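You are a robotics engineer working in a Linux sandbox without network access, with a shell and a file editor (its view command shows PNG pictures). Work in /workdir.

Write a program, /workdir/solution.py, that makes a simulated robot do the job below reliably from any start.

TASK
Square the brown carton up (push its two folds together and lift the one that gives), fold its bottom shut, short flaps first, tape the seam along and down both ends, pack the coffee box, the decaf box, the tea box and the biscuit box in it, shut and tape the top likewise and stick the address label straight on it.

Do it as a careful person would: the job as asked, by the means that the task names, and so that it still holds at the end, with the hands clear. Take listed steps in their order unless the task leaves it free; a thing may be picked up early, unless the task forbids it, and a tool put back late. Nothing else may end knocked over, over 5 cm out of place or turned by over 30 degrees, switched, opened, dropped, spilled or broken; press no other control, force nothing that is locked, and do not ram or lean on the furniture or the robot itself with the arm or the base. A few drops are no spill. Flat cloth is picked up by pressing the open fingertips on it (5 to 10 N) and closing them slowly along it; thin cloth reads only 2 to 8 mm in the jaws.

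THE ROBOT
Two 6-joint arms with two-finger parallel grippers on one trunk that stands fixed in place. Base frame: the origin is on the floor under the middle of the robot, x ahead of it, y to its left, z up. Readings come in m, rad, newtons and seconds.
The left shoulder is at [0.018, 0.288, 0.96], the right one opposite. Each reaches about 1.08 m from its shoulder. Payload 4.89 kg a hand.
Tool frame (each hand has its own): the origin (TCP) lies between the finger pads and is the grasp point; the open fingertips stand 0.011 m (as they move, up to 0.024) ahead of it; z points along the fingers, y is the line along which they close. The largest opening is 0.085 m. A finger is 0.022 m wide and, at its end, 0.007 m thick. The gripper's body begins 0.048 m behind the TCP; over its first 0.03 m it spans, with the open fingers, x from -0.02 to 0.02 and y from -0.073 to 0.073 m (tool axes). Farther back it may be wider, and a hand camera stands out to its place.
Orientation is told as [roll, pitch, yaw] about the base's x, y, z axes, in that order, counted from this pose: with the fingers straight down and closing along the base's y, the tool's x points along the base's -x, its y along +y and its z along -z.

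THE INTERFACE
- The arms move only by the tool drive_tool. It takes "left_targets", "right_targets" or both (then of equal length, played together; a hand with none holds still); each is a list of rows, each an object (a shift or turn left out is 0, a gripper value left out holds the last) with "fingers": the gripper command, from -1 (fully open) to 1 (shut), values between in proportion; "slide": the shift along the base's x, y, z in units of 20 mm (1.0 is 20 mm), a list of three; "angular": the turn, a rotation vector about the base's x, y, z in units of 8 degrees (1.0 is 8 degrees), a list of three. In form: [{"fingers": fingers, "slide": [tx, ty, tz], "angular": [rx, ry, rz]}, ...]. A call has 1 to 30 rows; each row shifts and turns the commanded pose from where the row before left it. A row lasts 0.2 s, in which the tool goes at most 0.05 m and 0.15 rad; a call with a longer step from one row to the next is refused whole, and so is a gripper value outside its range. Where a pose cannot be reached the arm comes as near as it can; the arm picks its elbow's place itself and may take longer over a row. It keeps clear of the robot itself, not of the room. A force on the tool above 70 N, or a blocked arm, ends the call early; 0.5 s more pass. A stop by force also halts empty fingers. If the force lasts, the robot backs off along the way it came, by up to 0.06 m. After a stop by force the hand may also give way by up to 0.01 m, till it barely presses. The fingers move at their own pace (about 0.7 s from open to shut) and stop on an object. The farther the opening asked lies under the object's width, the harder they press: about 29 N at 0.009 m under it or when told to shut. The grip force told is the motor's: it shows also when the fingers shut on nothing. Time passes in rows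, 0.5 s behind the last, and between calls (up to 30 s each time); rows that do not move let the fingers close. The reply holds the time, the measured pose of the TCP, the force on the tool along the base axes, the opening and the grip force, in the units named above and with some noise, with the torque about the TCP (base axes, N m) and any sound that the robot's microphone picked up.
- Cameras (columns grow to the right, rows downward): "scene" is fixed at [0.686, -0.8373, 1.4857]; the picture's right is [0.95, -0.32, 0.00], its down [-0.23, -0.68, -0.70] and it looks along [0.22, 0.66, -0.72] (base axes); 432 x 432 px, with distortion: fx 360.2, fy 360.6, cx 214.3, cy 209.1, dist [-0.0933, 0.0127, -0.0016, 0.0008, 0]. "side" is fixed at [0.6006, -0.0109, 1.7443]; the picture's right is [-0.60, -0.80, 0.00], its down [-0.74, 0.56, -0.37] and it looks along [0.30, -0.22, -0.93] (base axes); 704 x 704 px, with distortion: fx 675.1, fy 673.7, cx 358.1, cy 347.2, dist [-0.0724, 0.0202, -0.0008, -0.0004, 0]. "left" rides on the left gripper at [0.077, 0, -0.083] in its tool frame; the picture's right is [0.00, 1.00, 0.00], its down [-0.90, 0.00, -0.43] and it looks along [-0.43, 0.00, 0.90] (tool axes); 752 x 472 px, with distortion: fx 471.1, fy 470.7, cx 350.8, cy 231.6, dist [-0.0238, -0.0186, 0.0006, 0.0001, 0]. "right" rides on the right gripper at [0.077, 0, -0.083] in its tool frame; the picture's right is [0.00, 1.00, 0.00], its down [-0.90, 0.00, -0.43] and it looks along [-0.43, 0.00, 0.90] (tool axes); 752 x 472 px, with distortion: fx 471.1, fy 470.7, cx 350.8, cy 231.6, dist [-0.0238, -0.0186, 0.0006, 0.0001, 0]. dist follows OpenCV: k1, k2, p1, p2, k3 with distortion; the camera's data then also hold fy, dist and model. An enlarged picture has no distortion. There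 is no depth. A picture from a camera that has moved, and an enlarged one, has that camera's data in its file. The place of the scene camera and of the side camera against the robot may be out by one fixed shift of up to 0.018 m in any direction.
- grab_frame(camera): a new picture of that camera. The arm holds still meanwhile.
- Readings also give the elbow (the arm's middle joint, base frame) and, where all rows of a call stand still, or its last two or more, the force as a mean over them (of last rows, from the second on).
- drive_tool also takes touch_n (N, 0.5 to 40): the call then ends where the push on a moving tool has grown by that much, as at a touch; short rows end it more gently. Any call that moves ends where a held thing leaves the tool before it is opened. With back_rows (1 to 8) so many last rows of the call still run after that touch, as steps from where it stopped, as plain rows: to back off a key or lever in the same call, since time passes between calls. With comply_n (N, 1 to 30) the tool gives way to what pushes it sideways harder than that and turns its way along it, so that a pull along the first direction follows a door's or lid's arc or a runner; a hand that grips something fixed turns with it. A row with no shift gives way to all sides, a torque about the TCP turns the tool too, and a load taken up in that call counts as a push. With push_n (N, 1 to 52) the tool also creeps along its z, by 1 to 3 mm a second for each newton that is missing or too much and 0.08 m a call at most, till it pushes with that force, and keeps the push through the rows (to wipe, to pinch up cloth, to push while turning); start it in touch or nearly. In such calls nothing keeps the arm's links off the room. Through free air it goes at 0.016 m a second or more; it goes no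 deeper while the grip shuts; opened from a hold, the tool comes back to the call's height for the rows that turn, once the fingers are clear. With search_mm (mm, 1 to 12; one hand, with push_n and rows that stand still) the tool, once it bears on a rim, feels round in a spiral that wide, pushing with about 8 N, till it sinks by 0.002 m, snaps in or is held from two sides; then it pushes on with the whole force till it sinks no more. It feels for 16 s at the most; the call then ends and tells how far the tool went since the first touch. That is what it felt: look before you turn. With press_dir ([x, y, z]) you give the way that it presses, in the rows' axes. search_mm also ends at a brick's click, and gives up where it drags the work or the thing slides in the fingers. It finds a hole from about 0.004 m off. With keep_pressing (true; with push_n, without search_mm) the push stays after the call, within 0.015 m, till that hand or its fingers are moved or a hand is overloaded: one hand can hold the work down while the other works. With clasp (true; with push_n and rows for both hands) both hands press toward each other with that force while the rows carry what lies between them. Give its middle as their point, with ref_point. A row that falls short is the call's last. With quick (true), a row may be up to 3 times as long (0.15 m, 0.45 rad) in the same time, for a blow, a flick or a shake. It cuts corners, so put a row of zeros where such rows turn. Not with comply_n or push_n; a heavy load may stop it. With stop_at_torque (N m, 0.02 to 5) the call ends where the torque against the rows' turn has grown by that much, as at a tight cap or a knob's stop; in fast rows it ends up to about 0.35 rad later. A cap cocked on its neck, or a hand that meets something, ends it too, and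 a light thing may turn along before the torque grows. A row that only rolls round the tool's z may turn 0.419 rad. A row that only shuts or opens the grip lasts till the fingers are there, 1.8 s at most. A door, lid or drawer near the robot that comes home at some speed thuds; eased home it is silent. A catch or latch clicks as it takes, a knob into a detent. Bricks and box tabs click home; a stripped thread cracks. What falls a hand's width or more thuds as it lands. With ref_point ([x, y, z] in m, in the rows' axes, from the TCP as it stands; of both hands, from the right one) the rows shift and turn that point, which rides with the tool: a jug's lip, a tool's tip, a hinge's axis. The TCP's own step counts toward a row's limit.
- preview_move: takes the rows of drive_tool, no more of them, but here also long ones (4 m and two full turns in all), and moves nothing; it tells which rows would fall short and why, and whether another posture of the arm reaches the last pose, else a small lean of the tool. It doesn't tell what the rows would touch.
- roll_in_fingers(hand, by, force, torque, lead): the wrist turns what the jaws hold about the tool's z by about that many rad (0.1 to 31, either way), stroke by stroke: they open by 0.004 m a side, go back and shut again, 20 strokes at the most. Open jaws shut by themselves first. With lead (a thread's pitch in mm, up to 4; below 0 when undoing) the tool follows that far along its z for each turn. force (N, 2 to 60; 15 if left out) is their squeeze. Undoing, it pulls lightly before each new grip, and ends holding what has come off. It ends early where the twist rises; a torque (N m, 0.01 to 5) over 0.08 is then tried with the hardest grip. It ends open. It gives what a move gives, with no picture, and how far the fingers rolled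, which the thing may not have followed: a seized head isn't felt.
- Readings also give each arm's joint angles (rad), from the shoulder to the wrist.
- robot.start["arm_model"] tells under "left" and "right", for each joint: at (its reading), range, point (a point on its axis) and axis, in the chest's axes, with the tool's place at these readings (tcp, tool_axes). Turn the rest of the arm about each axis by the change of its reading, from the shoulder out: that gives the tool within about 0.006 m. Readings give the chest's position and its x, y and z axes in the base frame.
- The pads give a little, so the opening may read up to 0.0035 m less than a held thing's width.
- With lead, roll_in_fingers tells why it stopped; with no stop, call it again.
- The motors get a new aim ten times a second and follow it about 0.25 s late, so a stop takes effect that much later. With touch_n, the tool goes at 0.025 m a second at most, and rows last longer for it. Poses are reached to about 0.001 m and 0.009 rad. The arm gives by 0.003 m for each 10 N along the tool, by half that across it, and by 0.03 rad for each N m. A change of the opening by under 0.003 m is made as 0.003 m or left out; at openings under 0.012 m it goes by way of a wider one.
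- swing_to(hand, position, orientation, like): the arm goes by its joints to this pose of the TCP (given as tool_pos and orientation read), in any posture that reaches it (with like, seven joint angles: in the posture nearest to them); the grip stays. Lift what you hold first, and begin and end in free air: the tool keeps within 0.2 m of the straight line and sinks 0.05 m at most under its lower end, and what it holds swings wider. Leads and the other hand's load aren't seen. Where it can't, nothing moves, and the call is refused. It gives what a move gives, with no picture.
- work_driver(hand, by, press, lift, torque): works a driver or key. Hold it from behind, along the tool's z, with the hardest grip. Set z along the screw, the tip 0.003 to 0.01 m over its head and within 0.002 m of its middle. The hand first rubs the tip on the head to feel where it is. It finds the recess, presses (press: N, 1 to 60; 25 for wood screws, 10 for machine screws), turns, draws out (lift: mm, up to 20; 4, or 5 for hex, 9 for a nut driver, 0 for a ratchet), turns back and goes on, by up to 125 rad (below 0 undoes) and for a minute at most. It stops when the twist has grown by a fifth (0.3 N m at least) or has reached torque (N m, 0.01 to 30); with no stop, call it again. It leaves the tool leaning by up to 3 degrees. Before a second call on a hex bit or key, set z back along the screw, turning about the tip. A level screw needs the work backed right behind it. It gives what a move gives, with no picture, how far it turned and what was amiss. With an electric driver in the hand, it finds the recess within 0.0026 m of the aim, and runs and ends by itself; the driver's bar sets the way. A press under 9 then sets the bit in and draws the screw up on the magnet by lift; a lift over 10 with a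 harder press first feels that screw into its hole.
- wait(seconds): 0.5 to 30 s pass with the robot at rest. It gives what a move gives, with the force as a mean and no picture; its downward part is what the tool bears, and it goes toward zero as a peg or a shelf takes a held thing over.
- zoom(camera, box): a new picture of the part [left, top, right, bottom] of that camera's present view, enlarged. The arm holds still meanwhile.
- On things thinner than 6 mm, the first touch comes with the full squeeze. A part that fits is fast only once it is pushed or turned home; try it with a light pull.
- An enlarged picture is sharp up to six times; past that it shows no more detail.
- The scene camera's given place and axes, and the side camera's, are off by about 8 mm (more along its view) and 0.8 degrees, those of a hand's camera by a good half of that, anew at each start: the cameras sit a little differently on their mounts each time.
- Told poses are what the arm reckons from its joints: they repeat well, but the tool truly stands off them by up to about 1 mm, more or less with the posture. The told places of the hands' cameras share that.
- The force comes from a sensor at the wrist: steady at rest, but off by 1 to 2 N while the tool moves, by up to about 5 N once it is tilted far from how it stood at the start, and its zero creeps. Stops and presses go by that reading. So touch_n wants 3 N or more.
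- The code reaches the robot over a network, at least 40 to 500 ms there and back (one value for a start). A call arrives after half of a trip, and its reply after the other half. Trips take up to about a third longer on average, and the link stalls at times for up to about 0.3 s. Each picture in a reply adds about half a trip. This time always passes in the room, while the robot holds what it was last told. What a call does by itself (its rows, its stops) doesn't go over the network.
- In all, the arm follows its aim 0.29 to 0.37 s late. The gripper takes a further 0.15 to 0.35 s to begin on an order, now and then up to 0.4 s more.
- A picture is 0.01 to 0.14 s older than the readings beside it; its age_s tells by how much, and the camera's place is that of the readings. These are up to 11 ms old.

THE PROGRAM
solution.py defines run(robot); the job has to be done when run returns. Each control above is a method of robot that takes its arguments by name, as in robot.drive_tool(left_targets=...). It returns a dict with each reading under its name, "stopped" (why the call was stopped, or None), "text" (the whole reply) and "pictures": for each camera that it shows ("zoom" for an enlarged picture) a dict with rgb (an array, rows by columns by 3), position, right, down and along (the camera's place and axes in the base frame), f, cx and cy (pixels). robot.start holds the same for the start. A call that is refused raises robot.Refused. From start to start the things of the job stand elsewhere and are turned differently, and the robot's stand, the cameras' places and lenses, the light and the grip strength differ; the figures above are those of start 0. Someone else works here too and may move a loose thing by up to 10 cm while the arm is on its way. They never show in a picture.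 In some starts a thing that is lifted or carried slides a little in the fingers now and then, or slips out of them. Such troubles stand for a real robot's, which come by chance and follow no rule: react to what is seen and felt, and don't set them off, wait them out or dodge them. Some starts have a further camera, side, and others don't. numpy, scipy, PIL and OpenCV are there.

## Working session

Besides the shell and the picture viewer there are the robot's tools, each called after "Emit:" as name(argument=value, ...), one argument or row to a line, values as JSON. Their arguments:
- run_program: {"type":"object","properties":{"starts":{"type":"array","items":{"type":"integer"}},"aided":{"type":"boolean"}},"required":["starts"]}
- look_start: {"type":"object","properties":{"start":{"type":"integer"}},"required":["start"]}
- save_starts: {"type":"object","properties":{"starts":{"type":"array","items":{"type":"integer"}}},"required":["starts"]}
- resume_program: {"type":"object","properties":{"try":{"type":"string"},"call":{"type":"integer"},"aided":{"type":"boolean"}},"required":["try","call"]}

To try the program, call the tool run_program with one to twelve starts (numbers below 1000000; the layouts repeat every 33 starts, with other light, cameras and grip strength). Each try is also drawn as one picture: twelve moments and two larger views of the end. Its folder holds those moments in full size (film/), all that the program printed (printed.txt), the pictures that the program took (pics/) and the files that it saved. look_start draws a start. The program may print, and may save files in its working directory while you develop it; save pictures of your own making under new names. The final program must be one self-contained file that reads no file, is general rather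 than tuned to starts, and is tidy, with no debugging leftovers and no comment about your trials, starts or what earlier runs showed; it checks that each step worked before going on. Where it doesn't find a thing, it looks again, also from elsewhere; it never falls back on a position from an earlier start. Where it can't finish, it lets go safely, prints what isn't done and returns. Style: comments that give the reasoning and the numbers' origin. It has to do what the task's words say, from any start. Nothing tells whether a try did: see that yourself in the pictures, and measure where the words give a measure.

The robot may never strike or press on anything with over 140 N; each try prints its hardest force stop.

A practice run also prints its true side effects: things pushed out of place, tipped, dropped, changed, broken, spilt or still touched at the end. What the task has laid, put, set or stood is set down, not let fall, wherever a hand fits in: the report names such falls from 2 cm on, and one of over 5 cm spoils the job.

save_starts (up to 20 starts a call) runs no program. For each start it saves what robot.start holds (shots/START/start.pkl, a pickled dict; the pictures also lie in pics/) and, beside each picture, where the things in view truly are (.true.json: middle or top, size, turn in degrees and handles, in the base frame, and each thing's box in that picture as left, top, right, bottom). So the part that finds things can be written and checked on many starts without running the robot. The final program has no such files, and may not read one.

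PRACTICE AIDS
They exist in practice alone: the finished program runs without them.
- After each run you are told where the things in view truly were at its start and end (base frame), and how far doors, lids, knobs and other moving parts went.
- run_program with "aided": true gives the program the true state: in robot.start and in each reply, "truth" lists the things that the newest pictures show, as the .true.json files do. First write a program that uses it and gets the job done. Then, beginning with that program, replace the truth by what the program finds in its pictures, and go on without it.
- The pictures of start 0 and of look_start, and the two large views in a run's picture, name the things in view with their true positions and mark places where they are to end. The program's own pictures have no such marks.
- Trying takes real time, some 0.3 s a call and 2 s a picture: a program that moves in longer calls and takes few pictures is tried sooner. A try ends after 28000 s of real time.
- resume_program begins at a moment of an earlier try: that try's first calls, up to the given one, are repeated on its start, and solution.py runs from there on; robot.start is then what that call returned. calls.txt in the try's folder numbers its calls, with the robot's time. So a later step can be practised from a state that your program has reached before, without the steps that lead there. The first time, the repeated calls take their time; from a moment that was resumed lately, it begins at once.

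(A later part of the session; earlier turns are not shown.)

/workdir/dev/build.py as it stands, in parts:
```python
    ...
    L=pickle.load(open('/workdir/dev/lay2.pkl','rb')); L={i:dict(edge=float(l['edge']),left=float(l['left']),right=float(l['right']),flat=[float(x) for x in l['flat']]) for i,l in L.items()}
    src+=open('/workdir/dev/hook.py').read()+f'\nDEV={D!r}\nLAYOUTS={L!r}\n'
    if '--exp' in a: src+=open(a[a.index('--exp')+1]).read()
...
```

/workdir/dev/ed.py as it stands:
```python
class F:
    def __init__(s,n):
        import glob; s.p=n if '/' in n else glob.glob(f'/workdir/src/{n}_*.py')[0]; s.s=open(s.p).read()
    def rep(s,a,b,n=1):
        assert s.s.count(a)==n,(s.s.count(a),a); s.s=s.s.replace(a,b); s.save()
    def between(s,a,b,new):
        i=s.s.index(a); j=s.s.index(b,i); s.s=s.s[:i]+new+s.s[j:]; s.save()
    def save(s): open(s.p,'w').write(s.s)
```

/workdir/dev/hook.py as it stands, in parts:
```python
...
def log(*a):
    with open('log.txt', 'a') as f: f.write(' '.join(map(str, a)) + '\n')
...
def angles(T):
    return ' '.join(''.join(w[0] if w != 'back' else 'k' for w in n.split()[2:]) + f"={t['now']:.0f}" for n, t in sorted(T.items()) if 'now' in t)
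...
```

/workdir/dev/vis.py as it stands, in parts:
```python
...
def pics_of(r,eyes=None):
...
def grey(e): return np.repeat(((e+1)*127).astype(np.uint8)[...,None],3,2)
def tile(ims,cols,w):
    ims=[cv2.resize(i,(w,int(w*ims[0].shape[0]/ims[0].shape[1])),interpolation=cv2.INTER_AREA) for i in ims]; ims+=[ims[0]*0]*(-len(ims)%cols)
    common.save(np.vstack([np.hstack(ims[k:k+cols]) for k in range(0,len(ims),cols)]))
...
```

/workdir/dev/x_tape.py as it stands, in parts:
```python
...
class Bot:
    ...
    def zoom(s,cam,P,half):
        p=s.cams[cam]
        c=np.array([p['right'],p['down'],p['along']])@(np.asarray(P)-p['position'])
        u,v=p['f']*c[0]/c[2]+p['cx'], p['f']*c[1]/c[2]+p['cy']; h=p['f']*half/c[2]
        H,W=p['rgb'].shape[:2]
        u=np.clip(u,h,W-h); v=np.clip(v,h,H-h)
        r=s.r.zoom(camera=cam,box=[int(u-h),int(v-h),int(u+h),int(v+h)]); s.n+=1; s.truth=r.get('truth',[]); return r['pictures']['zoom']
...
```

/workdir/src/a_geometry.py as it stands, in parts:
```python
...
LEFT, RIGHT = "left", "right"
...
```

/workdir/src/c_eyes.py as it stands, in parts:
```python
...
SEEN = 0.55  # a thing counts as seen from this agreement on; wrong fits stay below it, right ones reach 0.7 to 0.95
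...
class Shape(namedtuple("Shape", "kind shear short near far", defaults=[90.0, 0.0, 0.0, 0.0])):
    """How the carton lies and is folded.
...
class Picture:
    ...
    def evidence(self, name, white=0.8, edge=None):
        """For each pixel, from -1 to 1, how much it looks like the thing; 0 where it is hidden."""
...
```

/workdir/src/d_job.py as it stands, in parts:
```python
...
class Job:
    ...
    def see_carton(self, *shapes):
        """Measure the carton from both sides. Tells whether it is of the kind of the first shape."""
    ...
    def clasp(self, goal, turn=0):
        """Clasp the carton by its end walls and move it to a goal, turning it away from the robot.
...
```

```bash
cd /workdir && sed -n '/=== step 1/,/!!!/p' runs/044_start62/log.txt | tail -62 | cut -c1-200
```

```text
[57] t180 park_box>travel:922 R[889 -264 885]e[-1 0 0]F[-0 0 -0]w55.3T[-5 -1 2]
[58] t186 park_box>travel:922 R[741 -707 830]e[-2 1 1]F[-0 0 -0]w55.3T[3 -1 2]
[59] t190 set_down>feel:336 R[742 -708 780]e[-1 0 16]F[0 0 2]w55.3T[-3 2 4] >> stopped in row 16 (right hand): the force on the tool change
[60] t191 set_down>grip:331 R[742 -708 780]e[-0 0 0]F[0 -0 1]w71.6
[61] t193 move_box>park_box:1165 R[741 -708 845]e[-1 0 -0]F[0 -0 -0]w71.6
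[62] t198 look>travel:922 L[700 -203 1091]e[-0 -1 -0]F[-1 1 -0]w85.1
[63] PIC left see_carton>look:946
[64] t202 look>travel:922 R[738 -525 1081]e[0 -0 -0]F[1 -0 0]w85.1
[65] PIC right see_carton>look:946
   carton (0.835 -0.382 -3.1) -> (0.837 -0.381 -3.4) flat [90.  0.  0.  0.] err 1,-1,0.6 0.96 kbf=0 ktf=0 kw=178 fbf=0 ftf=0 lbf=0 ltf=0 lw=2 rbf=-0 rtf=-0 rw=2
[66] t206 bring_flat>travel:922 L[839 -213 820]e[0 0 -0]F[-1 1 -0]w0.0
[67] t208 bring_flat>travel:922 R[829 -544 823]e[1 0 0]F[0 0 0]w0.0
[68] t212 bring_flat>feel:336 L[839 -214 774]e[0 -1 19]F[-2 1 1]w0.0 >> TOUCH
[69] t216 bring_flat>feel:336 R[828 -544 778]e[-0 -0 21]F[0 0 3]w0.0 >> stopped in row 14 (right hand): the force on the tool change
[70] t217 square>bring_flat:1288 L[839 -213 773]e[-0 -0 5]F[-4 1 7]w0.0 R[828 -544 777]e[-0 -0 5]F[-3 -2 10]w0.0
[71] t224 square>bring_flat:1289 L[758 -25 773]e[1 -1 5]F[-1 -2 9]w0.0 R[838 -349 777]e[1 -2 5]F[0 -5 10]w0.0
[72] t226 square>bring_flat:1289 L[738 18 772]e[-0 -1 4]F[-1 -3 9]w0.0 R[840 -300 777]e[1 -2 5]F[1 -6 11]w0.0
[73] t228 square>bring_flat:1290 L[739 20 828]e[1 1 -0]F[-2 1 -0]w0.0 R[838 -298 832]e[-1 0 0]F[0 -0 -0]w0.0
[74] t231 look>travel:922 L[696 1 1081]e[1 0 -0]F[-1 0 -0]w85.1
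[75] PIC left see_carton>look:946
[76] t234 look>travel:922 R[695 -284 1081]e[-0 0 -1]F[0 -1 0]w85.1
[77] PIC right see_carton>look:946
   carton (0.792 -0.142 17.0) -> (0.794 -0.148 15.8) flat [90.  0.  0.  0.] err -0,-2,0.8 0.98 kbf=0 ktf=0 kw=178 fbf=0 ftf=0 lbf=0 ltf=0 lw=2 rbf=-0 rtf=-0 rw=2
[78] t238 open_flat>travel:922 L[738 51 832]e[0 0 0]F[-1 0 -0]w50.4
[79] t241 open_flat>travel:922 R[851 -348 832]e[0 0 -0]F[1 -0 0]w50.4
[80] t246 open_flat>feel:336 L[739 51 762]e[1 0 20]F[-0 1 1]w50.4 >> TOUCH
[81] t251 open_flat>feel:336 R[851 -348 762]e[0 -0 20]F[0 0 1]w50.4 >> stopped in row 21 (right hand): the force on the tool change
[82] t252 square>open_flat:1320 L[738 51 762]e[-0 -0 0]F[-0 0 -0]w50.4
[83] t255 open_flat>feel:336 R[846 -331 768]e[4 -15 0]F[2 -1 -0]w50.4 >> stopped in row 10 (right hand): the force on the tool change
[84] t256 square>open_flat:1324 R[846 -330 768]e[1 -2 0]F[2 -4 1]w50.4
[85] t257 square>open_flat:1325 R[845 -329 779]e[0 -2 -0]F[2 -4 -1]w50.4
[86] t260 square>open_flat:1326 L[738 52 762]e[-1 6 0]F[-6 16 2]w50.4 R[845 -329 781]e[2 -7 1]F[6 -16 1]w50.4
[87] t262 square>open_flat:1327 L[738 52 762]e[-0 1 0]F[-2 4 0]w50.4 R[845 -329 784]e[0 -2 -1]F[2 -4 -0]w50.4
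[88] t268 square>open_flat:1335 L[734 61 764]e[-1 0 0]F[-2 2 -1]w50.4 R[804 -180 913]e[1 -0 5]F[0 -2 10]w50.8
[89] t271 square>open_flat:1338 L[694 206 974]e[-1 1 1]F[-2 1 -0]w50.4 >> stopped in row 8 (right hand): the held thing left the tool;
[90] t272 square>open_flat:1338 L[694 205 973]e[-0 -0 -0]F[-2 1 -0]w50.4
[91] t277 square>open_flat:1340 R[822 -248 894]e[-0 -1 1]F[1 -0 0]w49.7
[92] t278 square>open_flat:1341 R[830 -277 934]e[-0 -0 1]F[1 0 0]w50.0
[93] t281 look>travel:922 L[683 44 1134]e[-0 -1 -0]F[-1 0 -1]w85.1
[94] PIC left see_carton>look:946
[95] t284 look>travel:922 R[684 -240 1135]e[1 -1 -0]F[0 -1 1]w85.1
[96] PIC right see_carton>look:946
   carton (0.780 -0.098 15.8) -> (0.767 -0.049 16.2) tube [38.  0.  0.  0.] err -2,4,0.2 0.97 kbf=0 ktf=0 kw=141 fbf=0 ftf=0 lbf=0 ltf=0 lw=39 rbf=-0 rw=39
=== step 2 stand it on its top flaps at call 96 cpu 22 real 344
[97] t286 look>travel:922 L[670 93 1133]e[0 -0 -0]F[-1 0 -1]w85.1
[98] PIC left see_carton>look:946
[99] t288 look>travel:922 R[671 -192 1133]e[1 -0 -0]F[0 -1 1]w85.1
[100] PIC right see_carton>look:946
   carton (0.767 -0.049 16.2) -> (0.767 -0.050 15.2) tube [39.  0.  0.  0.] err -2,2,-0.8 0.96 kbf=0 ktf=0 kw=141 fbf=0 lbf=0 ltf=0 lw=39 rbf=-0 rw=39
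[101] t296 clasp>travel:922 L[709 119 890]e[-0 -1 -0]F[-4 2 1]w0.0
[102] t297 clasp>travel:922 L[706 119 815]e[-1 -1 -0]F[-4 2 1]w0.0
[103] t303 clasp>travel:922 R[802 -229 816]e[0 -0 1]F[-2 -4 4]w0.0
[104] t305 tip_over>clasp:1375 L[713 96 795]e[-1 -1 -1]F[-4 2 1]w0.0 R[795 -204 796]e[-0 -0 1]F[-2 -5 4]w0.0
[105] t307 tip_over>clasp:1376 L[719 73 795]e[-1 -1 -0]F[-4 5 3]w0.0 R[790 -182 795]e[1 -1 -0]F[-0 -8 3]w0.0
[106] t312 tip_over>clasp:1377 L[735 56 880]e[-1 -1 0]F[-2 0 -1]w0.0 R[813 -195 880]e[-0 0 1]F[2 0 -0]w0.0
[107] t315 tip_over>clasp:1378 L[720 108 900]e[-1 -1 0]F[-2 1 -1]w0.0 R[830 -246 900]e[1 0 0]F[2 1 -0]w0.0
[108] t318 look>travel:922 L[673 72 1178]e[-0 -0 -0]F[-1 0 -1]w85.1
[109] PIC left see_carton>look:946
[110] t322 look>travel:922 R[674 -212 1178]e[1 0 -0]F[0 -1 0]w85.1
[111] PIC right see_carton>look:946
   carton (0.770 -0.070 17.0) -> (0.758 -0.002 15.0) tube [20.  0.  0.  0.] err -4,1,0.0 0.92 kbf=0 ktf=0 kw=167 fbf=-1 ftf=0 lbf=1 ltf=0 lw=13 rbf=-0 rtf=-0 rw=13
!!! Could not stand it on its top flaps: the carton has not turned. <lambda>:1729>tip_over:1387
```

```bash
cd /workdir && for s in 33 51 45 73 34 48; do echo "## $s"; sed -n '/=== step 2/,/=== step 3/p' runs/044_start$s/log.txt | grep -E "tip_over>clasp|carton" | cut -c1-150; grep -E "open_flat:13(35|38|40)" runs/044_start$s/log.txt | cut -c1-150; done
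```

```text
## 33
[86] PIC left see_carton>look:946
[88] PIC right see_carton>look:946
   carton (0.737 -0.175 17.0) -> (0.737 -0.174 17.0) tube [62.  0.  0.  0.] err 1,-1,0.0 0.96 kbf=0 ktf=0 kw=119 lbf=0 ltf=0 lw=61 rbf=-0 rtf=-0 rw=61
[91] t242 tip_over>clasp:1375 L[679 -29 816]e[-0 -0 -1]F[-1 -2 -3]w0.0 R[771 -327 817]e[-0 -0 0]F[1 2 3]w0.0
[92] t244 tip_over>clasp:1376 L[686 -46 818]e[-0 6 1]F[-5 16 -0]w0.0 R[764 -309 818]e[0 -5 1]F[4 -13 5]w0.0
[93] t250 tip_over>clasp:1377 L[692 1 880]e[1 3 2]F[-5 12 4]w0.0 R[769 -259 880]e[2 -5 2]F[4 -12 4]w0.0
[94] t252 tip_over>clasp:1378 L[675 50 897]e[-0 -0 -1]F[-2 1 -2]w0.0 R[784 -306 898]e[0 -0 -0]F[-1 0 1]w0.0
[96] PIC left see_carton>look:946
[98] PIC right see_carton>look:946
   carton (0.722 -0.130 17.0) -> (0.722 -0.129 17.2) inverted [78.  0.  0.  0.] err 1,0,0.2 0.87 kbf=-0 ktf=0 kw=101 fbf=0 ftf=1 lbf=0 ltf=0 lw=79 rbf
[76] t212 square>open_flat:1335 L[683 -1 764]e[-0 0 0]F[-1 1 -2]w50.2 R[759 -241 913]e[2 -1 5]F[-1 -2 13]w50.8
[77] t214 square>open_flat:1338 L[638 142 974]e[-1 -0 0]F[-2 0 -1]w50.2
[78] t219 square>open_flat:1340 R[780 -310 901]e[2 -3 8]F[2 -6 16]w51.2
## 51
[73] PIC left see_carton>look:946
[75] PIC right see_carton>look:946
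   carton (0.628 -0.168 16.0) -> (0.627 -0.170 16.8) tube [62.  0.  0.  0.] err -0,-1,-0.2 0.96 kbf=0 ktf=-1 kw=119 lbf=0 ltf=0 lw=61 rbf=0 rtf=-0 rw=
[78] t209 tip_over>clasp:1375 L[570 -25 817]e[-0 -0 -0]F[2 -2 -5]w0.0 R[661 -323 817]e[1 -0 -0]F[-3 -2 0]w0.0
[79] t211 tip_over>clasp:1376 L[576 -42 818]e[-1 5 1]F[-1 15 -2]w0.0 R[654 -304 818]e[1 -4 1]F[1 -16 2]w0.0
[80] t217 tip_over>clasp:1377 L[591 -19 881]e[0 3 3]F[-2 11 6]w0.0 R[669 -279 878]e[1 -5 0]F[4 -15 1]w0.0
[81] t220 tip_over>clasp:1378 L[574 29 898]e[-0 -1 0]F[2 1 1]w0.0 R[684 -325 898]e[0 0 -0]F[-0 -1 -1]w0.0
[83] PIC left see_carton>look:946
[85] PIC right see_carton>look:946
   carton (0.622 -0.150 17.0) -> (0.622 -0.148 17.5) inverted [78.  0.  0.  0.] err 2,3,0.5 0.9 kbf=-0 ktf=-1 kw=100 fbf=0 ftf=1 lbf=0 ltf=0 lw=80 rbf
[64] t176 square>open_flat:1335 L[579 -16 763]e[-0 -0 0]F[1 0 0]w50.4 R[658 -254 912]e[1 -1 5]F[0 -2 11]w51.3
[65] t180 square>open_flat:1338 L[534 126 974]e[0 -1 1]F[1 -0 -0]w50.4
[66] t185 square>open_flat:1340 R[679 -321 893]e[-0 -0 0]F[0 -0 1]w49.9
## 45
[66] PIC left see_carton>look:946
[68] PIC right see_carton>look:946
   carton (0.683 -0.082 20.2) -> (0.683 -0.081 21.0) tube [60.  0.  0.  0.] err -0,1,0.0 0.93 kbf=0 ktf=0 kw=120 lbf=0 ltf=0 lw=60 rbf=-0 rtf=-0 rw=60
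[71] t196 tip_over>clasp:1375 L[616 60 816]e[0 0 -0]F[0 -0 3]w0.0 R[727 -230 817]e[-1 0 1]F[1 0 -3]w0.0
[72] t198 tip_over>clasp:1376 L[624 44 817]e[-1 6 1]F[-4 17 7]w0.0 R[720 -213 818]e[0 -5 2]F[6 -14 0]w0.0
[73] t204 tip_over>clasp:1377 L[643 72 880]e[0 3 2]F[-4 8 4]w0.0 R[721 -188 880]e[1 -5 2]F[4 -13 1]w0.0
[74] t206 tip_over>clasp:1378 L[627 120 898]e[0 0 -1]F[0 -2 -2]w0.0 R[735 -235 898]e[-0 0 0]F[-0 -1 -1]w0.0
[76] PIC left see_carton>look:946
[78] PIC right see_carton>look:946
   carton (0.674 -0.060 17.0) -> (0.676 -0.062 18.0) inverted [77.  0.  0.  0.] err 2,-1,0.0 0.89 kbf=-0 ktf=0 kw=102 fbf=0 ftf=1 lbf=0 ltf=0 lw=78 rb
[57] t166 square>open_flat:1335 L[627 69 763]e[0 0 0]F[-2 -0 2]w50.4 R[715 -164 913]e[0 -0 5]F[0 -1 9]w50.8
[58] t168 square>open_flat:1338 L[573 209 973]e[0 -0 -0]F[1 0 0]w50.0
[59] t173 square>open_flat:1340 R[739 -230 894]e[-1 0 1]F[0 -0 0]w49.6
## 73
[87] PIC left see_carton>look:946
[89] PIC right see_carton>look:946
   carton (0.678 -0.200 18.8) -> (0.678 -0.200 19.2) tube [63.  0.  0.  0.] err -1,-1,0.2 0.89 kbf=0 ktf=0 kw=119 lbf=0 ltf=0 lw=61 rbf=-0 rtf=-0 rw=6
[92] t258 tip_over>clasp:1375 L[616 -57 818]e[0 0 0]F[-1 -3 -2]w0.0 R[718 -351 818]e[-0 0 -0]F[-1 -4 -3]w0.0
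[93] t260 tip_over>clasp:1376 L[623 -74 818]e[-1 5 1]F[-5 14 -0]w0.0 R[711 -334 819]e[0 -6 1]F[3 -18 -1]w0.0
[94] t266 tip_over>clasp:1377 L[639 -49 881]e[0 3 3]F[-3 8 5]w0.0 R[717 -309 879]e[1 -5 1]F[1 -13 3]w0.0
[95] t269 tip_over>clasp:1378 L[622 0 898]e[-1 0 -0]F[-0 -1 -1]w0.0 R[732 -356 898]e[0 -0 -0]F[-3 -0 0]w0.0
[97] PIC left see_carton>look:946
[99] PIC right see_carton>look:946
   carton (0.670 -0.180 17.0) -> (0.669 -0.182 19.2) inverted [78.  0.  0.  0.] err 0,-1,0.2 0.85 kbf=-0 ktf=-0 kw=101 fbf=0 ftf=0 lbf=0 ltf=0 lw=79 r
[77] t226 square>open_flat:1335 L[625 -50 764]e[-0 -0 0]F[-1 0 -2]w50.5 R[704 -287 913]e[1 -0 5]F[0 -2 12]w50.8
[78] t228 square>open_flat:1338 L[578 93 973]e[-0 -0 -0]F[-1 -1 -2]w50.5
[79] t233 square>open_flat:1340 R[728 -356 901]e[3 -2 8]F[3 -6 17]w52.0
## 34
[64] PIC left see_carton>look:946
[66] PIC right see_carton>look:946
   carton (0.585 -0.130 15.2) -> (0.585 -0.130 15.8) tube [60.  0.  0.  0.] err -0,-1,-0.2 0.94 kbf=0 ktf=0 kw=120 lbf=0 ltf=0 lw=60 rbf=-0 rtf=-0 rw=
[69] t178 tip_over>clasp:1375 L[530 16 816]e[-1 -1 0]F[2 -1 1]w0.0 R[616 -284 817]e[-0 -1 0]F[-0 4 2]w0.0
[70] t180 tip_over>clasp:1376 L[537 -1 818]e[-1 6 2]F[-2 19 5]w0.0 R[610 -265 818]e[1 -5 2]F[3 -13 6]w0.0
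[71] t186 tip_over>clasp:1377 L[542 20 881]e[-0 2 3]F[-3 11 5]w0.0 R[622 -238 880]e[2 -4 2]F[4 -17 5]w0.0
[72] t188 tip_over>clasp:1378 L[526 69 898]e[-1 -1 0]F[0 -1 -1]w0.0 R[636 -286 898]e[1 -0 0]F[-1 -2 2]w0.0
[74] PIC left see_carton>look:946
[76] PIC right see_carton>look:946
   carton (0.574 -0.110 17.0) -> (0.574 -0.110 18.8) inverted [77.  0.  0.  0.] err 1,1,0.8 0.89 kbf=-1 ktf=0 kw=102 fbf=0 ftf=1 lbf=0 ltf=0 lw=78 rbf
[55] t148 square>open_flat:1335 L[541 27 764]e[-1 -1 0]F[1 0 0]w50.1 R[611 -212 912]e[1 -0 5]F[-1 -2 12]w50.8
[56] t150 square>open_flat:1338 L[499 171 974]e[-1 -1 1]F[1 -1 -0]w50.1
[57] t155 square>open_flat:1340 R[629 -280 894]e[0 -0 1]F[0 -0 2]w50.4
## 48
[64] PIC left see_carton>look:946
[66] PIC right see_carton>look:946
   carton (0.677 -0.198 16.5) -> (0.678 -0.200 15.8) tube [62.  0.  0.  0.] err -0,-2,-0.2 0.93 kbf=0 ktf=0 kw=119 lbf=0 ltf=0 lw=61 rbf=-0 rtf=-0 rw=
[69] t193 tip_over>clasp:1375 L[623 -53 818]e[-1 0 0]F[-2 1 7]w0.0 R[709 -353 818]e[-0 -0 1]F[0 -3 1]w0.0
[70] t195 tip_over>clasp:1376 L[630 -71 820]e[-1 5 2]F[-4 17 10]w0.0 R[703 -335 819]e[1 -5 1]F[2 -17 3]w0.0
[71] t201 tip_over>clasp:1377 L[638 -48 880]e[-0 3 2]F[-5 8 6]w0.0 R[718 -309 880]e[2 -5 2]F[5 -11 4]w0.0
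[72] t204 tip_over>clasp:1378 L[622 0 899]e[-1 0 1]F[-1 -2 2]w0.0 R[732 -356 898]e[1 0 -0]F[1 0 0]w0.0
[74] PIC left see_carton>look:946
[76] PIC right see_carton>look:946
   carton (0.670 -0.180 17.0) -> (0.669 -0.180 17.4) inverted [79.  0.  0.  0.] err 1,0,0.4 0.87 kbf=-0 ktf=0 kw=101 fbf=0 ftf=1 lbf=0 ltf=0 lw=79 rbf
[55] t162 square>open_flat:1335 L[633 -46 763]e[-1 -0 0]F[-1 1 2]w50.4 R[707 -285 913]e[1 -1 5]F[0 -2 10]w50.7
[56] t164 square>open_flat:1338 L[590 98 974]e[-1 -0 0]F[-1 -0 2]w50.4
[57] t170 square>open_flat:1340 R[727 -354 898]e[1 -2 5]F[1 -1 3]w50.4
```

```bash
cd /workdir && cat dev/mont.py; ls runs/044_start39 runs/044_start39/pics | head -60
```

```text
import sys,glob,cv2,numpy as np,os
# usage: mont.py run cols cell [filter...]  -> /workdir/m.png
run=sys.argv[1]
if run=='last': run=sorted(glob.glob('/workdir/runs/*'),key=os.path.getmtime)[-1]
elif not os.path.isdir(run): run=glob.glob(f'/workdir/runs/{run}*')[0]
cols=int(sys.argv[2]); cell=int(sys.argv[3]); flt=sys.argv[4:]
fs=[f for f in sorted(glob.glob(run+'/pics/*.png')) if not os.path.basename(f).startswith('000')]
if flt==['film']: fs=sorted(glob.glob(run+'/film/*.png'))
elif flt:
    def ok(f):
        b=os.path.basename(f); n=int(b.split('_')[0])
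        for x in flt:
            if '-' in x:
                a,c=x.split('-')
                if int(a)<=n<=int(c): return True
            elif x.isdigit():
                if int(x)==n: return True
            elif x in b: return True
        return False
    fs=[f for f in fs if ok(f)]
ims=[cv2.imread(f) for f in fs]
ch=int(cell*max(i.shape[0]/i.shape[1] for i in ims))
out=[]
for f,im in zip(fs,ims):
    k=min(cell/im.shape[1],ch/im.shape[0]); im=cv2.resize(im,None,fx=k,fy=k,interpolation=cv2.INTER_AREA if k<1 else cv2.INTER_CUBIC)
    c=np.zeros((ch,cell,3),np.uint8); c[:im.shape[0],:im.shape[1]]=im[:ch,:cell]
    cv2.putText(c,os.path.basename(f)[:-4],(4,16),0,0.55,(0,255,255),2); out.append(c)
while len(out)%cols: out.append(out[0]*0)
cv2.imwrite('/workdir/m.png',np.vstack([np.hstack(out[i:i+cols]) for i in range(0,len(out),cols)]))
print(run,len(fs))
runs/044_start39:
calls.txt
film
film.png
log.txt
pics
printed.txt
solution.py
state_0.pkl
state_1.pkl
state_2.pkl
truths.pkl

runs/044_start39/pics:
000_left.json
000_left.png
000_right.json
000_right.png
000_scene.json
000_scene.png
000_side.json
000_side.png
002_left.json
002_left.png
005_left.json
005_left.png
007_right.json
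007_right.png
012_right.json
012_right.png
016_left.json
016_left.png
018_right.json
018_right.png
027_right.json
027_right.png
042_left.json
042_left.png
045_right.json
045_right.png
057_left.json
057_left.png
059_right.json
059_right.png
080_left.json
080_left.png
082_right.json
082_right.png
084_left.json
084_left.png
087_right.json
087_right.png
097_left.json
097_left.png
099_right.json
099_right.png
102_left.json
102_left.png
105_right.json
105_right.png
```

```bash
cd /workdir
cat > dev/e_turn.py <<'E'

def experiment(job, spy):
    arms = job.arms; orig = arms.follow
    def shot():
        spy.zoom(camera='scene', box=[40, 130, 260, 350]); T = spy.truth; c = T.get('brown carton')
        log('   T', c and (np.round(c['centre'], 3), {k: v for k, v in c.items() if k in ('yaw', 'tilt', 'pitch', 'roll')}), angles(T))
    def follow(paths, **k):
        if len(paths) == 2 and len(paths[LEFT]) == 24:
            shot()
            for a, b in ((0, 5), (5, 10), (10, 15), (15, 20), (20, 24)):
                orig({h: p[a:b] for h, p in paths.items()}, **k); shot()
            return False
        return orig(paths, **k)
    arms.follow = follow
    job.see_carton(Shape("tube", shear=62), Shape("inverted", shear=80)); job.clasp(job.spot, 90); shot()
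E
python3 dev/build.py dev --from 044_start39 2 --exp dev/e_turn.py; ls runs | tail -3
```

```text
resume /workdir/runs/044_start39 call 62
044_start51
044_start62
044_start73
```

Emit:
resume_program(
  try="runs/044_start39",
  call=62,
  aided=true,
)

```text
start 39: the program ran to its end; ended at 165 s after 2 calls; force stops 0; side effects: none; picture: runs/045_start39/film.png
truly, at the start (base frame, m): brown carton middle [0.747, -0.163, 0.742], turned -94.0 degrees; coffee box middle [0.71, 0.072, 0.761], turned 29.0 degrees; brown carton inside top [0.703, -0.16, 0.818], turned -94.0 degrees; decaf box middle [1.057, 0.191, 0.761], turned -94.0 degrees; tea box middle [0.731, 0.269, 0.76], turned -33.0 degrees; biscuit box middle [0.823, 0.152, 0.759], turned 99.0 degrees; address label middle [0.961, 0.057, 0.815], turned -103.0 degrees; brown carton back bottom flap middle [0.648, -0.306, 0.751], turned to 0.0 degrees (shut 90.0, open 0.0); brown carton front bottom flap middle [0.659, -0.157, 0.742], turned to 0.0 degrees (shut 90.0, open 0.0); brown carton back wall middle [0.737, -0.313, 0.751], turned to 178.0 degrees (shut 90.0, open 0.0); brown carton left bottom flap middle [0.665, -0.122, 0.748], turned to 0.0 degrees (shut 90.0, open 0.0); brown carton left wall middle [0.75, -0.128, 0.748], turned to 2.0 degrees (shut 90.0, open 0.0); brown carton back top flap middle [0.826, -0.319, 0.751], turned to 0.0 degrees (shut 90.0, open 0.0); brown carton front top flap middle [0.836, -0.169, 0.742], turned to 0.0 degrees (shut 90.0, open 0.0); brown carton left top flap middle [0.835, -0.134, 0.748], turned to 0.0 degrees (shut 90.0, open 0.0)
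truly, at the end (base frame, m): brown carton middle [0.718, -0.115, 0.742], turned -74.0 degrees; coffee box middle [0.707, 0.136, 0.761], turned 0.0 degrees; brown carton inside top [0.675, -0.127, 0.818], turned -74.0 degrees; decaf box middle [1.057, 0.191, 0.761], turned -94.0 degrees; tea box middle [0.731, 0.269, 0.76], turned -33.0 degrees; biscuit box middle [0.823, 0.152, 0.759], turned 99.0 degrees; address label middle [0.961, 0.057, 0.815], turned -103.0 degrees; brown carton back bottom flap middle [0.654, -0.215, 0.873], turned to 0.0 degrees (shut 90.0, open 0.0); brown carton back wall middle [0.74, -0.191, 0.873], turned to 121.8 degrees (shut 90.0, open 0.0); brown carton left bottom flap middle [0.617, -0.069, 0.808], turned to 0.0 degrees (shut 90.0, open 0.0); brown carton left wall middle [0.698, -0.045, 0.808], turned to 58.2 degrees (shut 90.0, open 0.0); brown carton right bottom flap middle [0.678, -0.283, 0.806], turned to -0.0 degrees (shut 90.0, open 0.0); brown carton back top flap middle [0.825, -0.166, 0.873], turned to 0.0 degrees (shut 90.0, open 0.0); brown carton right wall middle [0.759, -0.26, 0.807], turned to 58.2 degrees (shut 90.0, open 0.0); brown carton left top flap middle [0.78, -0.022, 0.808], turned to 0.0 degrees (shut 90.0, open 0.0); brown carton right top flap middle [0.841, -0.237, 0.806], turned to -0.0 degrees (shut 90.0, open 0.0)
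truly, parts that move: brown carton back bottom flap turns from 90 (shut) to 0 (open) degrees: 0 at the start, 0 to 0 on the way, 0 at the end; brown carton front bottom flap turns from 90 (shut) to 0 (open) degrees: 0 at the start, 0 to 0 on the way, 0 at the end; brown carton back wall turns from 90 (shut) to 0 (open) degrees: 178 at the start, 85.9 to 178 on the way, 121.8 at the end; brown carton left bottom flap turns from 90 (shut) to 0 (open) degrees: 0 at the start, 0 to 0 on the way, 0 at the end; brown carton left wall turns from 90 (shut) to 0 (open) degrees: 2 at the start, 2 to 94.1 on the way, 58.2 at the end; brown carton back top flap turns from 90 (shut) to 0 (open) degrees: 0 at the start, 0 to 0 on the way, 0 at the end; brown carton front top flap turns from 90 (shut) to 0 (open) degrees: 0 at the start, 0 to 0 on the way, 0 at the end; brown carton left top flap turns from 90 (shut) to 0 (open) degrees: 0 at the start, 0 to 0 on the way, 0 at the end
```

```bash
cd /workdir && cat runs/045_start39/log.txt | cut -c1-200
```

```text
[63] t165 look>travel:922 L[630 -12 1133]e[-1 0 0]F[0 0 -1]w85.2
~~~~~~~~~~~~^^^^^^^^^^^^^
  File "solution.py", line 1820, in call
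    s.truths[s.n] = dict(truth=s.truth, where=where, job=state(s.job), cam=kw.get('camera'))
                                                         ~~~~~^^^^^^^
  File "solution.py", line 1836, in state
    return pickle.dumps(dict(job={k: v for k, v in vars(job).items() if k not in ('arms', 'eyes')}, arms={k: v for k, v in vars(job.arms).items() if k not in ('robot', 'reply')},
           ~~~~~~~~~~~~^^^^^^^^^^^^^^^^^^^^^^^^^^^^^^^^^^^^^^^^^^^^^^^^^^^^^^^^^^^^^^^^^^^^^^^^^^^^^^^^^^^^^^^^^^^^^^^^^^^^^^^^^^^^^^^^^^^^^^^^^^^^^^^^^^^^^^^^^^^^^^^^^^^^^^^^^^^
                             eyes={k: v for k, v in vars(job.eyes).items() if k not in ('robot',)}))
                             ^^^^^^^^^^^^^^^^^^^^^^^^^^^^^^^^^^^^^^^^^^^^^^^^^^^^^^^^^^^^^^^^^^^^^^^
AttributeError: Can't get local object 'experiment.<locals>.follow'
```

```bash
cd /workdir && python3 - <<'E'
exec(open('dev/ed.py').read())
h=F('/workdir/dev/hook.py')
h.rep("if k not in ('arms', 'eyes')}","if k not in ('arms', 'eyes') and not callable(v)}")
h.rep("if k not in ('robot', 'reply')}","if k not in ('robot', 'reply') and not callable(v)}")
E
python3 dev/build.py dev --from 044_start39 2 --exp dev/e_turn.py
```

```text
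resume /workdir/runs/044_start39 call 62
```

Emit:
resume_program(
  try="runs/044_start39",
  call=62,
  aided=true,
)

```text
start 39: the program ran to its end; ended at 192 s after 21 calls; force stops 0; side effects: none; picture: runs/046_start39/film.png
truly, at the start (base frame, m): brown carton middle [0.747, -0.163, 0.742], turned -94.0 degrees; coffee box middle [0.71, 0.072, 0.761], turned 29.0 degrees; brown carton inside top [0.703, -0.16, 0.818], turned -94.0 degrees; decaf box middle [1.057, 0.191, 0.761], turned -94.0 degrees; tea box middle [0.731, 0.269, 0.76], turned -33.0 degrees; biscuit box middle [0.823, 0.152, 0.759], turned 99.0 degrees; address label middle [0.961, 0.057, 0.815], turned -103.0 degrees; brown carton back bottom flap middle [0.648, -0.306, 0.751], turned to 0.0 degrees (shut 90.0, open 0.0); brown carton front bottom flap middle [0.659, -0.157, 0.742], turned to 0.0 degrees (shut 90.0, open 0.0); brown carton back wall middle [0.737, -0.313, 0.751], turned to 178.0 degrees (shut 90.0, open 0.0); brown carton left bottom flap middle [0.665, -0.122, 0.748], turned to 0.0 degrees (shut 90.0, open 0.0); brown carton left wall middle [0.75, -0.128, 0.748], turned to 2.0 degrees (shut 90.0, open 0.0); brown carton back top flap middle [0.826, -0.319, 0.751], turned to 0.0 degrees (shut 90.0, open 0.0); brown carton front top flap middle [0.836, -0.169, 0.742], turned to 0.0 degrees (shut 90.0, open 0.0); brown carton left top flap middle [0.835, -0.134, 0.748], turned to 0.0 degrees (shut 90.0, open 0.0)
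truly, at the end (base frame, m): brown carton middle [0.66, -0.136, 0.866], turned -71.0 degrees; coffee box middle [0.707, 0.136, 0.761], turned 0.0 degrees; brown carton inside top [0.732, -0.111, 0.911], turned -71.0 degrees; decaf box middle [1.057, 0.191, 0.761], turned -94.0 degrees; tea box middle [0.731, 0.269, 0.76], turned -33.0 degrees; biscuit box middle [0.823, 0.152, 0.759], turned 99.0 degrees; address label middle [0.961, 0.057, 0.815], turned -103.0 degrees; brown carton right wall middle [0.773, -0.232, 0.866], turned to 77.3 degrees (shut 90.0, open 0.0); brown carton left wall middle [0.699, -0.021, 0.866], turned to 77.3 degrees (shut 90.0, open 0.0); brown carton right bottom flap middle [0.773, -0.232, 0.951], turned to 1.1 degrees (shut 90.0, open 0.0); brown carton left bottom flap middle [0.699, -0.021, 0.951], turned to 0.0 degrees (shut 90.0, open 0.0); brown carton left top flap middle [0.699, -0.021, 0.782], turned to -0.0 degrees (shut 90.0, open 0.0); brown carton right top flap middle [0.773, -0.232, 0.782], turned to -0.0 degrees (shut 90.0, open 0.0); brown carton back wall middle [0.812, -0.117, 0.866], turned to 102.7 degrees (shut 90.0, open 0.0); brown carton front bottom flap middle [0.66, -0.136, 0.955], turned to 0.0 degrees (shut 90.0, open 0.0); brown carton back bottom flap middle [0.812, -0.117, 0.955], turned to -0.6 degrees (shut 90.0, open 0.0)
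truly, parts that move: brown carton back bottom flap turns from 90 (shut) to 0 (open) degrees: 0 at the start, -0.6 to 0 on the way, -0.6 at the end; brown carton front bottom flap turns from 90 (shut) to 0 (open) degrees: 0 at the start, 0 to 0 on the way, 0 at the end; brown carton back wall turns from 90 (shut) to 0 (open) degrees: 178 at the start, 88 to 178 on the way, 102.7 at the end; brown carton left bottom flap turns from 90 (shut) to 0 (open) degrees: 0 at the start, 0 to 0 on the way, 0 at the end; brown carton left wall turns from 90 (shut) to 0 (open) degrees: 2 at the start, 2 to 92 on the way, 77.3 at the end; brown carton back top flap turns from 90 (shut) to 0 (open) degrees: 0 at the start, 0 to 0 on the way, 0 at the end; brown carton front top flap turns from 90 (shut) to 0 (open) degrees: 0 at the start, 0 to 0 on the way, 0 at the end; brown carton left top flap turns from 90 (shut) to 0 (open) degrees: 0 at the start, 0 to 0 on the way, -0 at the end
```

```bash
cd /workdir && tail -22 runs/046_start39/log.txt | cut -c1-170; python3 dev/mont.py last 4 330 zoom
```

```text
[69] t179 experiment>clasp:1375 L[675 -7 814]e[-0 -1 -1]F[1 -0 -2]w0.0 R[758 -306 816]e[-0 1 1]F[3 -1 3]w0.0
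[70] t181 experiment>clasp:1376 L[681 -22 817]e[-1 7 2]F[-2 19 5]w0.0 R[753 -289 818]e[1 -5 3]F[6 -17 6]w0.0
[71] PIC scene clasp>shot:1915
   T (array([ 0.721, -0.115,  0.742]), {'yaw': -76.0, 'tilt': 0}) kbf=-1 ktf=0 kw=119 fbf=0 lbf=0 ltf=0 lw=61 rbf=6 rtf=-0 rw=61
[72] t183 experiment>clasp:1377 L[682 -21 856]e[-1 4 -2]F[-3 10 -3]w0.0 R[755 -283 859]e[1 -4 1]F[5 -12 2]w0.0
[73] PIC scene clasp>shot:1915
   T (array([ 0.712, -0.147,  0.771]), {'yaw': -76.0, 'tilt': 12}) kbf=-1 kw=95 fbf=0 lbf=0 ltf=0 lw=85 rbf=1 rtf=-0 rw=85
[74] t184 experiment>clasp:1377 L[683 -15 891]e[-1 4 -1]F[-3 12 -3]w0.0 R[759 -276 894]e[2 -4 2]F[5 -12 1]w0.0
[75] PIC scene clasp>shot:1915
   T (array([ 0.687, -0.149,  0.813]), {'yaw': -75.0, 'tilt': 32}) kbf=-1 kw=94 fbf=0 lbf=0 ltf=0 lw=86 rbf=1 rtf=-0 rw=86
[76] t186 experiment>clasp:1377 L[686 -9 906]e[-1 4 -2]F[-3 12 -3]w0.0 R[763 -269 909]e[2 -4 2]F[5 -13 0]w0.0
[77] PIC scene clasp>shot:1915
   T (array([ 0.666, -0.15 ,  0.844]), {'yaw': -75.0, 'tilt': 52}) kbf=-1 kw=94 fbf=0 lbf=0 ltf=0 lw=86 rbf=1 rtf=-0 rw=86
[78] t188 experiment>clasp:1377 L[689 -3 901]e[-0 4 -0]F[-4 13 0]w0.0 R[767 -263 903]e[2 -4 1]F[5 -12 0]w0.0
[79] PIC scene clasp>shot:1915
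   T (array([ 0.653, -0.149,  0.86 ]), {'yaw': -75.0, 'tilt': 70}) kbf=-1 kw=94 fbf=0 lbf=0 ltf=0 lw=86 rbf=1 rtf=-0 rw=86
[80] t190 experiment>clasp:1377 L[691 2 880]e[0 4 2]F[-2 12 1]w0.0 R[771 -257 881]e[3 -3 3]F[6 -11 4]w0.0
[81] PIC scene clasp>shot:1915
   T (array([ 0.652, -0.152,  0.86 ]), {'yaw': -75.0, 'tilt': 81}) kbf=-1 kw=88 fbf=0 lbf=0 ltf=-0 lw=92 rbf=1 rtf=-0 rw=92
[82] t192 experiment>clasp:1378 L[674 50 898]e[-1 -0 -0]F[-0 1 -2]w0.0 R[784 -305 899]e[1 1 1]F[1 -0 -0]w0.0
[83] PIC scene experiment>shot:1915
   T (array([ 0.66 , -0.136,  0.866]), {'yaw': -71.0, 'tilt': 90}) kbf=-1 kw=103 fbf=0 lbf=0 ltf=-0 lw=77 rbf=1 rtf=-0 rw=77
/workdir/runs/046_start39 7
```

View /workdir/m.png

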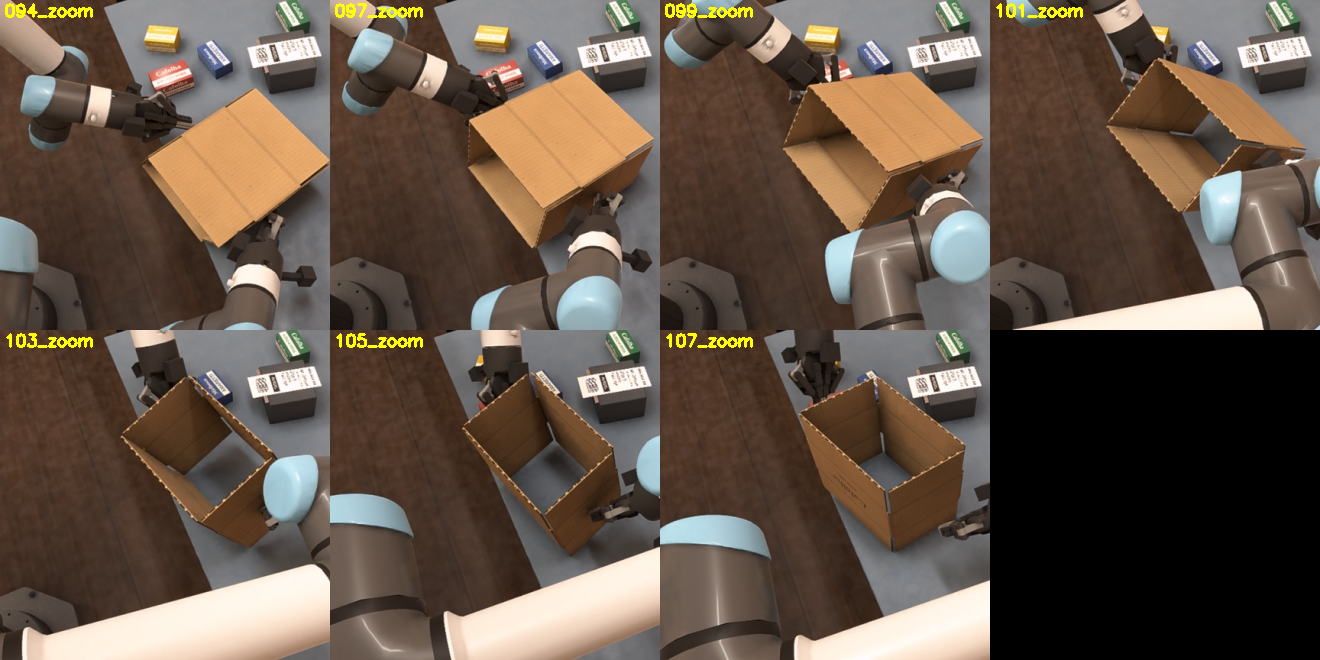

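```bash
cd /workdir && sed -n '/=== step 3/,$p' runs/044_start51/log.txt | grep -E "take_gun|lay_tape|gun_grasp|see_gun|put_gun|set_down" | head -36 | cut -c1-150; echo; sed -n '/=== step 3/,$p' runs/044_start45/log.txt | grep -E "take_gun:|lay_tape>travel|gun_grasp" | head -24 | cut -c1-150
```

```text
[121] PIC right take_gun>look:946
[122] t334 take_gun>travel:922 R[714 -532 833]e[-1 -1 0]F[-0 -0 1]w49.9
[123] t337 seal>take_gun:1506 R[714 -532 773]e[-0 -0 1]F[-0 -0 1]w49.9
[124] t338 take_gun>grip:331 R[714 -532 773]e[-0 -0 1]F[-0 0 2]w22.0
[125] t341 seal>take_gun:1510 R[714 -532 853]e[-1 -1 0]F[-0 0 -3]w22.0T[-7 14 1]
[126] t348 lay_tape>travel:922 R[759 -374 992]e[-0 -1 -0]F[-3 -1 -4]w22.0T[27 13 6]
[127] t350 lay_tape>travel:922 R[680 -304 1055]e[-0 -1 0]F[-4 -1 -4]w22.0T[6 36 -3]
[129] PIC left see_gun>look:946
   gun_grasp False (array([-10.875, -10.125,  35.5  ]), 0.5179746747016907)
[131] PIC left see_gun>look:946
   gun_grasp True (array([-10.5  ,  -9.625,  36.125]), 0.5914610624313354)
!!! Could not shut and tape the bottom: the tape gun does not sit well in the fingers. <lambda>:1730>seal:1618>lay_tape:1565>see_gun:1531
[133] t365 put_gun_ba>travel:922 R[763 -500 921]e[0 -1 0]F[-1 -0 -3]w22.0T[17 19 1]
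[134] t367 put_gun_ba>travel:922 R[715 -532 874]e[-0 -1 1]F[0 -0 -0]w22.0T[-17 -11 2]
[135] t374 set_down>feel:336 R[716 -532 774]e[0 -2 17]F[-1 0 2]w22.0T[-6 -21 1] >> stopped in row 28 (right hand): the force on the tool change
[136] t375 set_down>grip:331 R[715 -532 774]e[-1 0 0]F[-0 0 0]w49.5
[137] t377 let_go>put_gun_ba:1520 R[716 -532 843]e[-0 0 -0]F[0 0 -0]w49.5
[145] PIC right take_gun>look:946
[146] t400 take_gun>travel:922 R[715 -531 832]e[-1 1 -0]F[0 -0 0]w50.4
[147] t403 seal>take_gun:1506 R[716 -532 773]e[-0 0 0]F[-0 0 -0]w50.4
[148] t404 take_gun>grip:331 R[716 -532 773]e[-0 0 1]F[-0 -0 -0]w22.0
[149] t407 seal>take_gun:1510 R[715 -532 852]e[-1 0 -0]F[0 -0 -4]w22.0T[-3 21 -1]
[150] t414 lay_tape>travel:922 R[760 -372 992]e[-0 1 -0]F[-2 -1 -5]w22.0T[28 -1 6]
[151] t416 lay_tape>travel:922 R[679 -303 1054]e[-1 1 -1]F[-3 -2 -5]w22.0T[12 15 3]
[153] PIC left see_gun>look:946
   gun_grasp False (array([-10.5  ,  -9.625,  35.625]), 0.5138050317764282)
[155] PIC left see_gun>look:946
   gun_grasp True (array([-11.25,  -9.75,  36.  ]), 0.5777783989906311)
!!! Could not shut and tape the bottom: the tape gun does not sit well in the fingers. <lambda>:1730>seal:1618>lay_tape:1565>see_gun:1531
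[157] t431 put_gun_ba>travel:922 R[762 -499 920]e[-1 0 -1]F[-1 1 -3]w22.0T[7 22 -5]
[158] t433 put_gun_ba>travel:922 R[715 -530 873]e[-0 0 1]F[1 -1 -1]w22.0T[-6 -4 1]
[159] t440 set_down>feel:336 R[716 -531 773]e[-0 -0 17]F[-1 0 1]w22.0T[-6 -29 -7] >> stopped in row 28 (right hand): the force on the tool change
[160] t441 set_down>grip:331 R[716 -531 773]e[0 0 0]F[-1 1 1]w49.5
[161] t443 let_go>put_gun_ba:1520 R[715 -531 843]e[-0 0 -0]F[-1 0 -1]w49.5
[169] PIC right take_gun>look:946
[170] t465 take_gun>travel:922 R[720 -531 833]e[0 0 0]F[-0 0 1]w50.4

[113] t318 seal>take_gun:1506 R[803 -442 773]e[-0 0 0]F[-0 0 1]w50.4
[115] t322 seal>take_gun:1510 R[803 -442 853]e[-0 -0 0]F[-1 0 -3]w22.0T[-14 6 0]
[116] t329 lay_tape>travel:922 R[799 -316 951]e[0 -0 -0]F[2 1 -6]w22.0T[23 7 -6]
[117] t333 lay_tape>travel:922 R[731 -222 1055]e[0 -0 0]F[3 -0 -8]w22.0T[23 -25 22]
   gun_grasp False (array([-10.25, -12.  ,  34.  ]), 0.4409829378128052)
   gun_grasp False (array([-10.25, -10.25,  35.  ]), 0.5065184831619263)
[137] t385 seal>take_gun:1506 R[804 -442 772]e[-0 -0 -1]F[-0 0 1]w50.4
[139] t389 seal>take_gun:1510 R[804 -441 852]e[-1 -0 -1]F[-0 0 -4]w22.0T[-10 19 -1]
[140] t396 lay_tape>travel:922 R[798 -315 950]e[-1 1 -1]F[2 0 -6]w22.0T[27 5 0]
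[141] t400 lay_tape>travel:922 R[730 -221 1054]e[-0 0 -1]F[3 -0 -8]w22.0T[25 -26 19]
   gun_grasp False (array([ -9.75, -11.  ,  29.5 ]), 0.4731730818748474)
   gun_grasp False (array([-10.   ,  -8.875,  31.25 ]), 0.5122900009155273)
[161] t452 seal>take_gun:1506 R[804 -441 773]e[-0 0 0]F[-0 0 1]w50.4
[163] t456 seal>take_gun:1510 R[804 -441 852]e[-1 0 0]F[0 0 -4]w22.0T[-12 30 0]
[164] t463 lay_tape>travel:922 R[798 -314 951]e[-1 1 -0]F[2 1 -6]w22.0T[27 0 -2]
[165] t467 lay_tape>travel:922 R[730 -219 1054]e[-0 1 -0]F[3 -0 -7]w22.0T[29 -38 19]
   gun_grasp True (array([-0.125,  0.375,  3.125]), 0.5872274041175842)
[182] t502 lay_tape>travel:922 L[727 46 980]e[-1 -0 0]F[-1 -3 -2]w0.0 R[675 -62 1106]e[0 -0 2]F[3 0 -1]w22.0T[-1 -48 9]
[324] t907 seal>take_gun:1506 R[805 -443 773]e[-0 -0 0]F[-0 0 1]w50.0
[326] t912 seal>take_gun:1510 R[806 -443 852]e[-0 -0 0]F[0 0 -4]w22.0T[-14 20 -2]
[327] t918 lay_tape>travel:922 R[809 -316 904]e[-0 -0 -0]F[2 1 -6]w22.0T[23 12 -5]
[328] t923 lay_tape>travel:922 R[737 -220 982]e[0 0 -1]F[3 0 -8]w22.0T[26 -27 13]
   gun_grasp False (array([ -9., -11.,  31.]), 0.445465624332428)
   gun_grasp False (array([-9.625, -9.25 , 32.25 ]), 0.4888438582420349)
```

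```bash
cd /workdir && cat dev/vis.py; grep -n "grasp_force\|grip force" -r runs/044_start51/calls.txt | head -3; head -c 600 runs/044_start51/calls.txt
```

```text
"""Offline use of the program's vision on a run's pictures."""
import sys,glob,types,time; sys.path.insert(0,'/workdir/dev')
import common, pickle
src=''.join(open(f).read() for f in sorted(glob.glob('/workdir/src/[a-z]_*.py')))
exec(compile(src+open('/workdir/dev/hook.py').read(),'src','exec'))
def pics_of(r,eyes=None):
    d=common.run(r); T=pickle.load(open(d+'/truths.pkl','rb')); files=[f for f in sorted(glob.glob(d+'/pics/*.png')) if not f.split('/')[-1].startswith('000')]
    out={}
    for (n,t),f in zip(T.items(),files):
        if t['cam'] not in HANDS: continue
        try: st=pickle.loads(t['job'])
        except Exception:
            class U(pickle.Unpickler):
                def find_class(s,m,nm): return (lambda *a:a) and type('S',(),{'__new__':lambda c,*a:a}) if nm=='Shape' else super().find_class(m,nm)
            import io; st=U(io.BytesIO(t['job'])).load()
        A=st['arms']; h=OTHER[t['cam']]; balls=arm_balls(h,A['aim'][h],A['load'][h])
        mount=st['eyes']['mounts'][t['cam']] if 'mounts' in st['eyes'] else np.zeros(6)
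        p=Picture(t['cam'],common.loadpic(f),mount,A['aim'][t['cam']],balls); p.truth=t['truth']; p.where=t['where']; p.st=st; p.n=n; out[n]=p
    return out
def overlay(p,parts,col=(255,0,255),im=None):
    im=p.rgb.copy() if im is None else im
    c,_=cv2.findContours(p.outline(parts),cv2.RETR_LIST,cv2.CHAIN_APPROX_NONE); cv2.drawContours(im,c,-1,col,1); return im
def grey(e): return np.repeat(((e+1)*127).astype(np.uint8)[...,None],3,2)
def tile(ims,cols,w):
    ims=[cv2.resize(i,(w,int(w*ims[0].shape[0]/ims[0].shape[1])),interpolation=cv2.INTER_AREA) for i in ims]; ims+=[ims[0]*0]*(-len(ims)%cols)
    common.save(np.vstack([np.hstack(ims[k:k+cols]) for k in range(0,len(ims),cols)]))
print=_print
def err(p,t,period=180): return 'None' if p is None else '?' if t is None else '%.1f,%.1f,%.1f'%(*(p.origin-t.origin)[:2]*1000,wrap(p.yaw-t.yaw,period))
1 4.0 s drive_tool
2 4.3 s grab_frame
3 11.1 s drive_tool
4 11.3 s grab_frame
5 15.0 s drive_tool
6 15.2 s grab_frame
7 20.0 s drive_tool
8 26.7 s drive_tool
9 26.9 s grab_frame
10 31.7 s drive_tool
11 34.9 s drive_tool
12 35.1 s grab_frame
13 37.7 s drive_tool
14 37.9 s grab_frame
15 49.3 s drive_tool
16 53.6 s drive_tool
17 55.0 s drive_tool
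18 60.3 s drive_tool
19 60.5 s grab_frame
20 62.9 s drive_tool
21 65.9 s drive_tool
22 67.9 s drive_tool
23 70.0 s drive_tool
24 72.7 s drive_tool
25 76.5 s drive_tool
26 78.1 s drive_tool
27 79.9 s drive_tool
28 85.5 s drive_tool
29 85.7 s grab_frame
30
```

```bash
cd /workdir && cat > /tmp/g.py <<'E'
exec(open('dev/vis.py').read())
ims=[]
for r,k in (('044_start51',1),('044_start45',0),('044_start33',0),('044_start73',0)):
    P=[p for p in pics_of(r).values() if 'see_gun' in p.where]; p=P[k]
    ims+=[p.rgb[60:420,120:640],grey(p.evidence('gun and tape'))[60:420,120:640]]
tile(ims,2,520)
E
python3 /tmp/g.py
```

```text
(no output)
```

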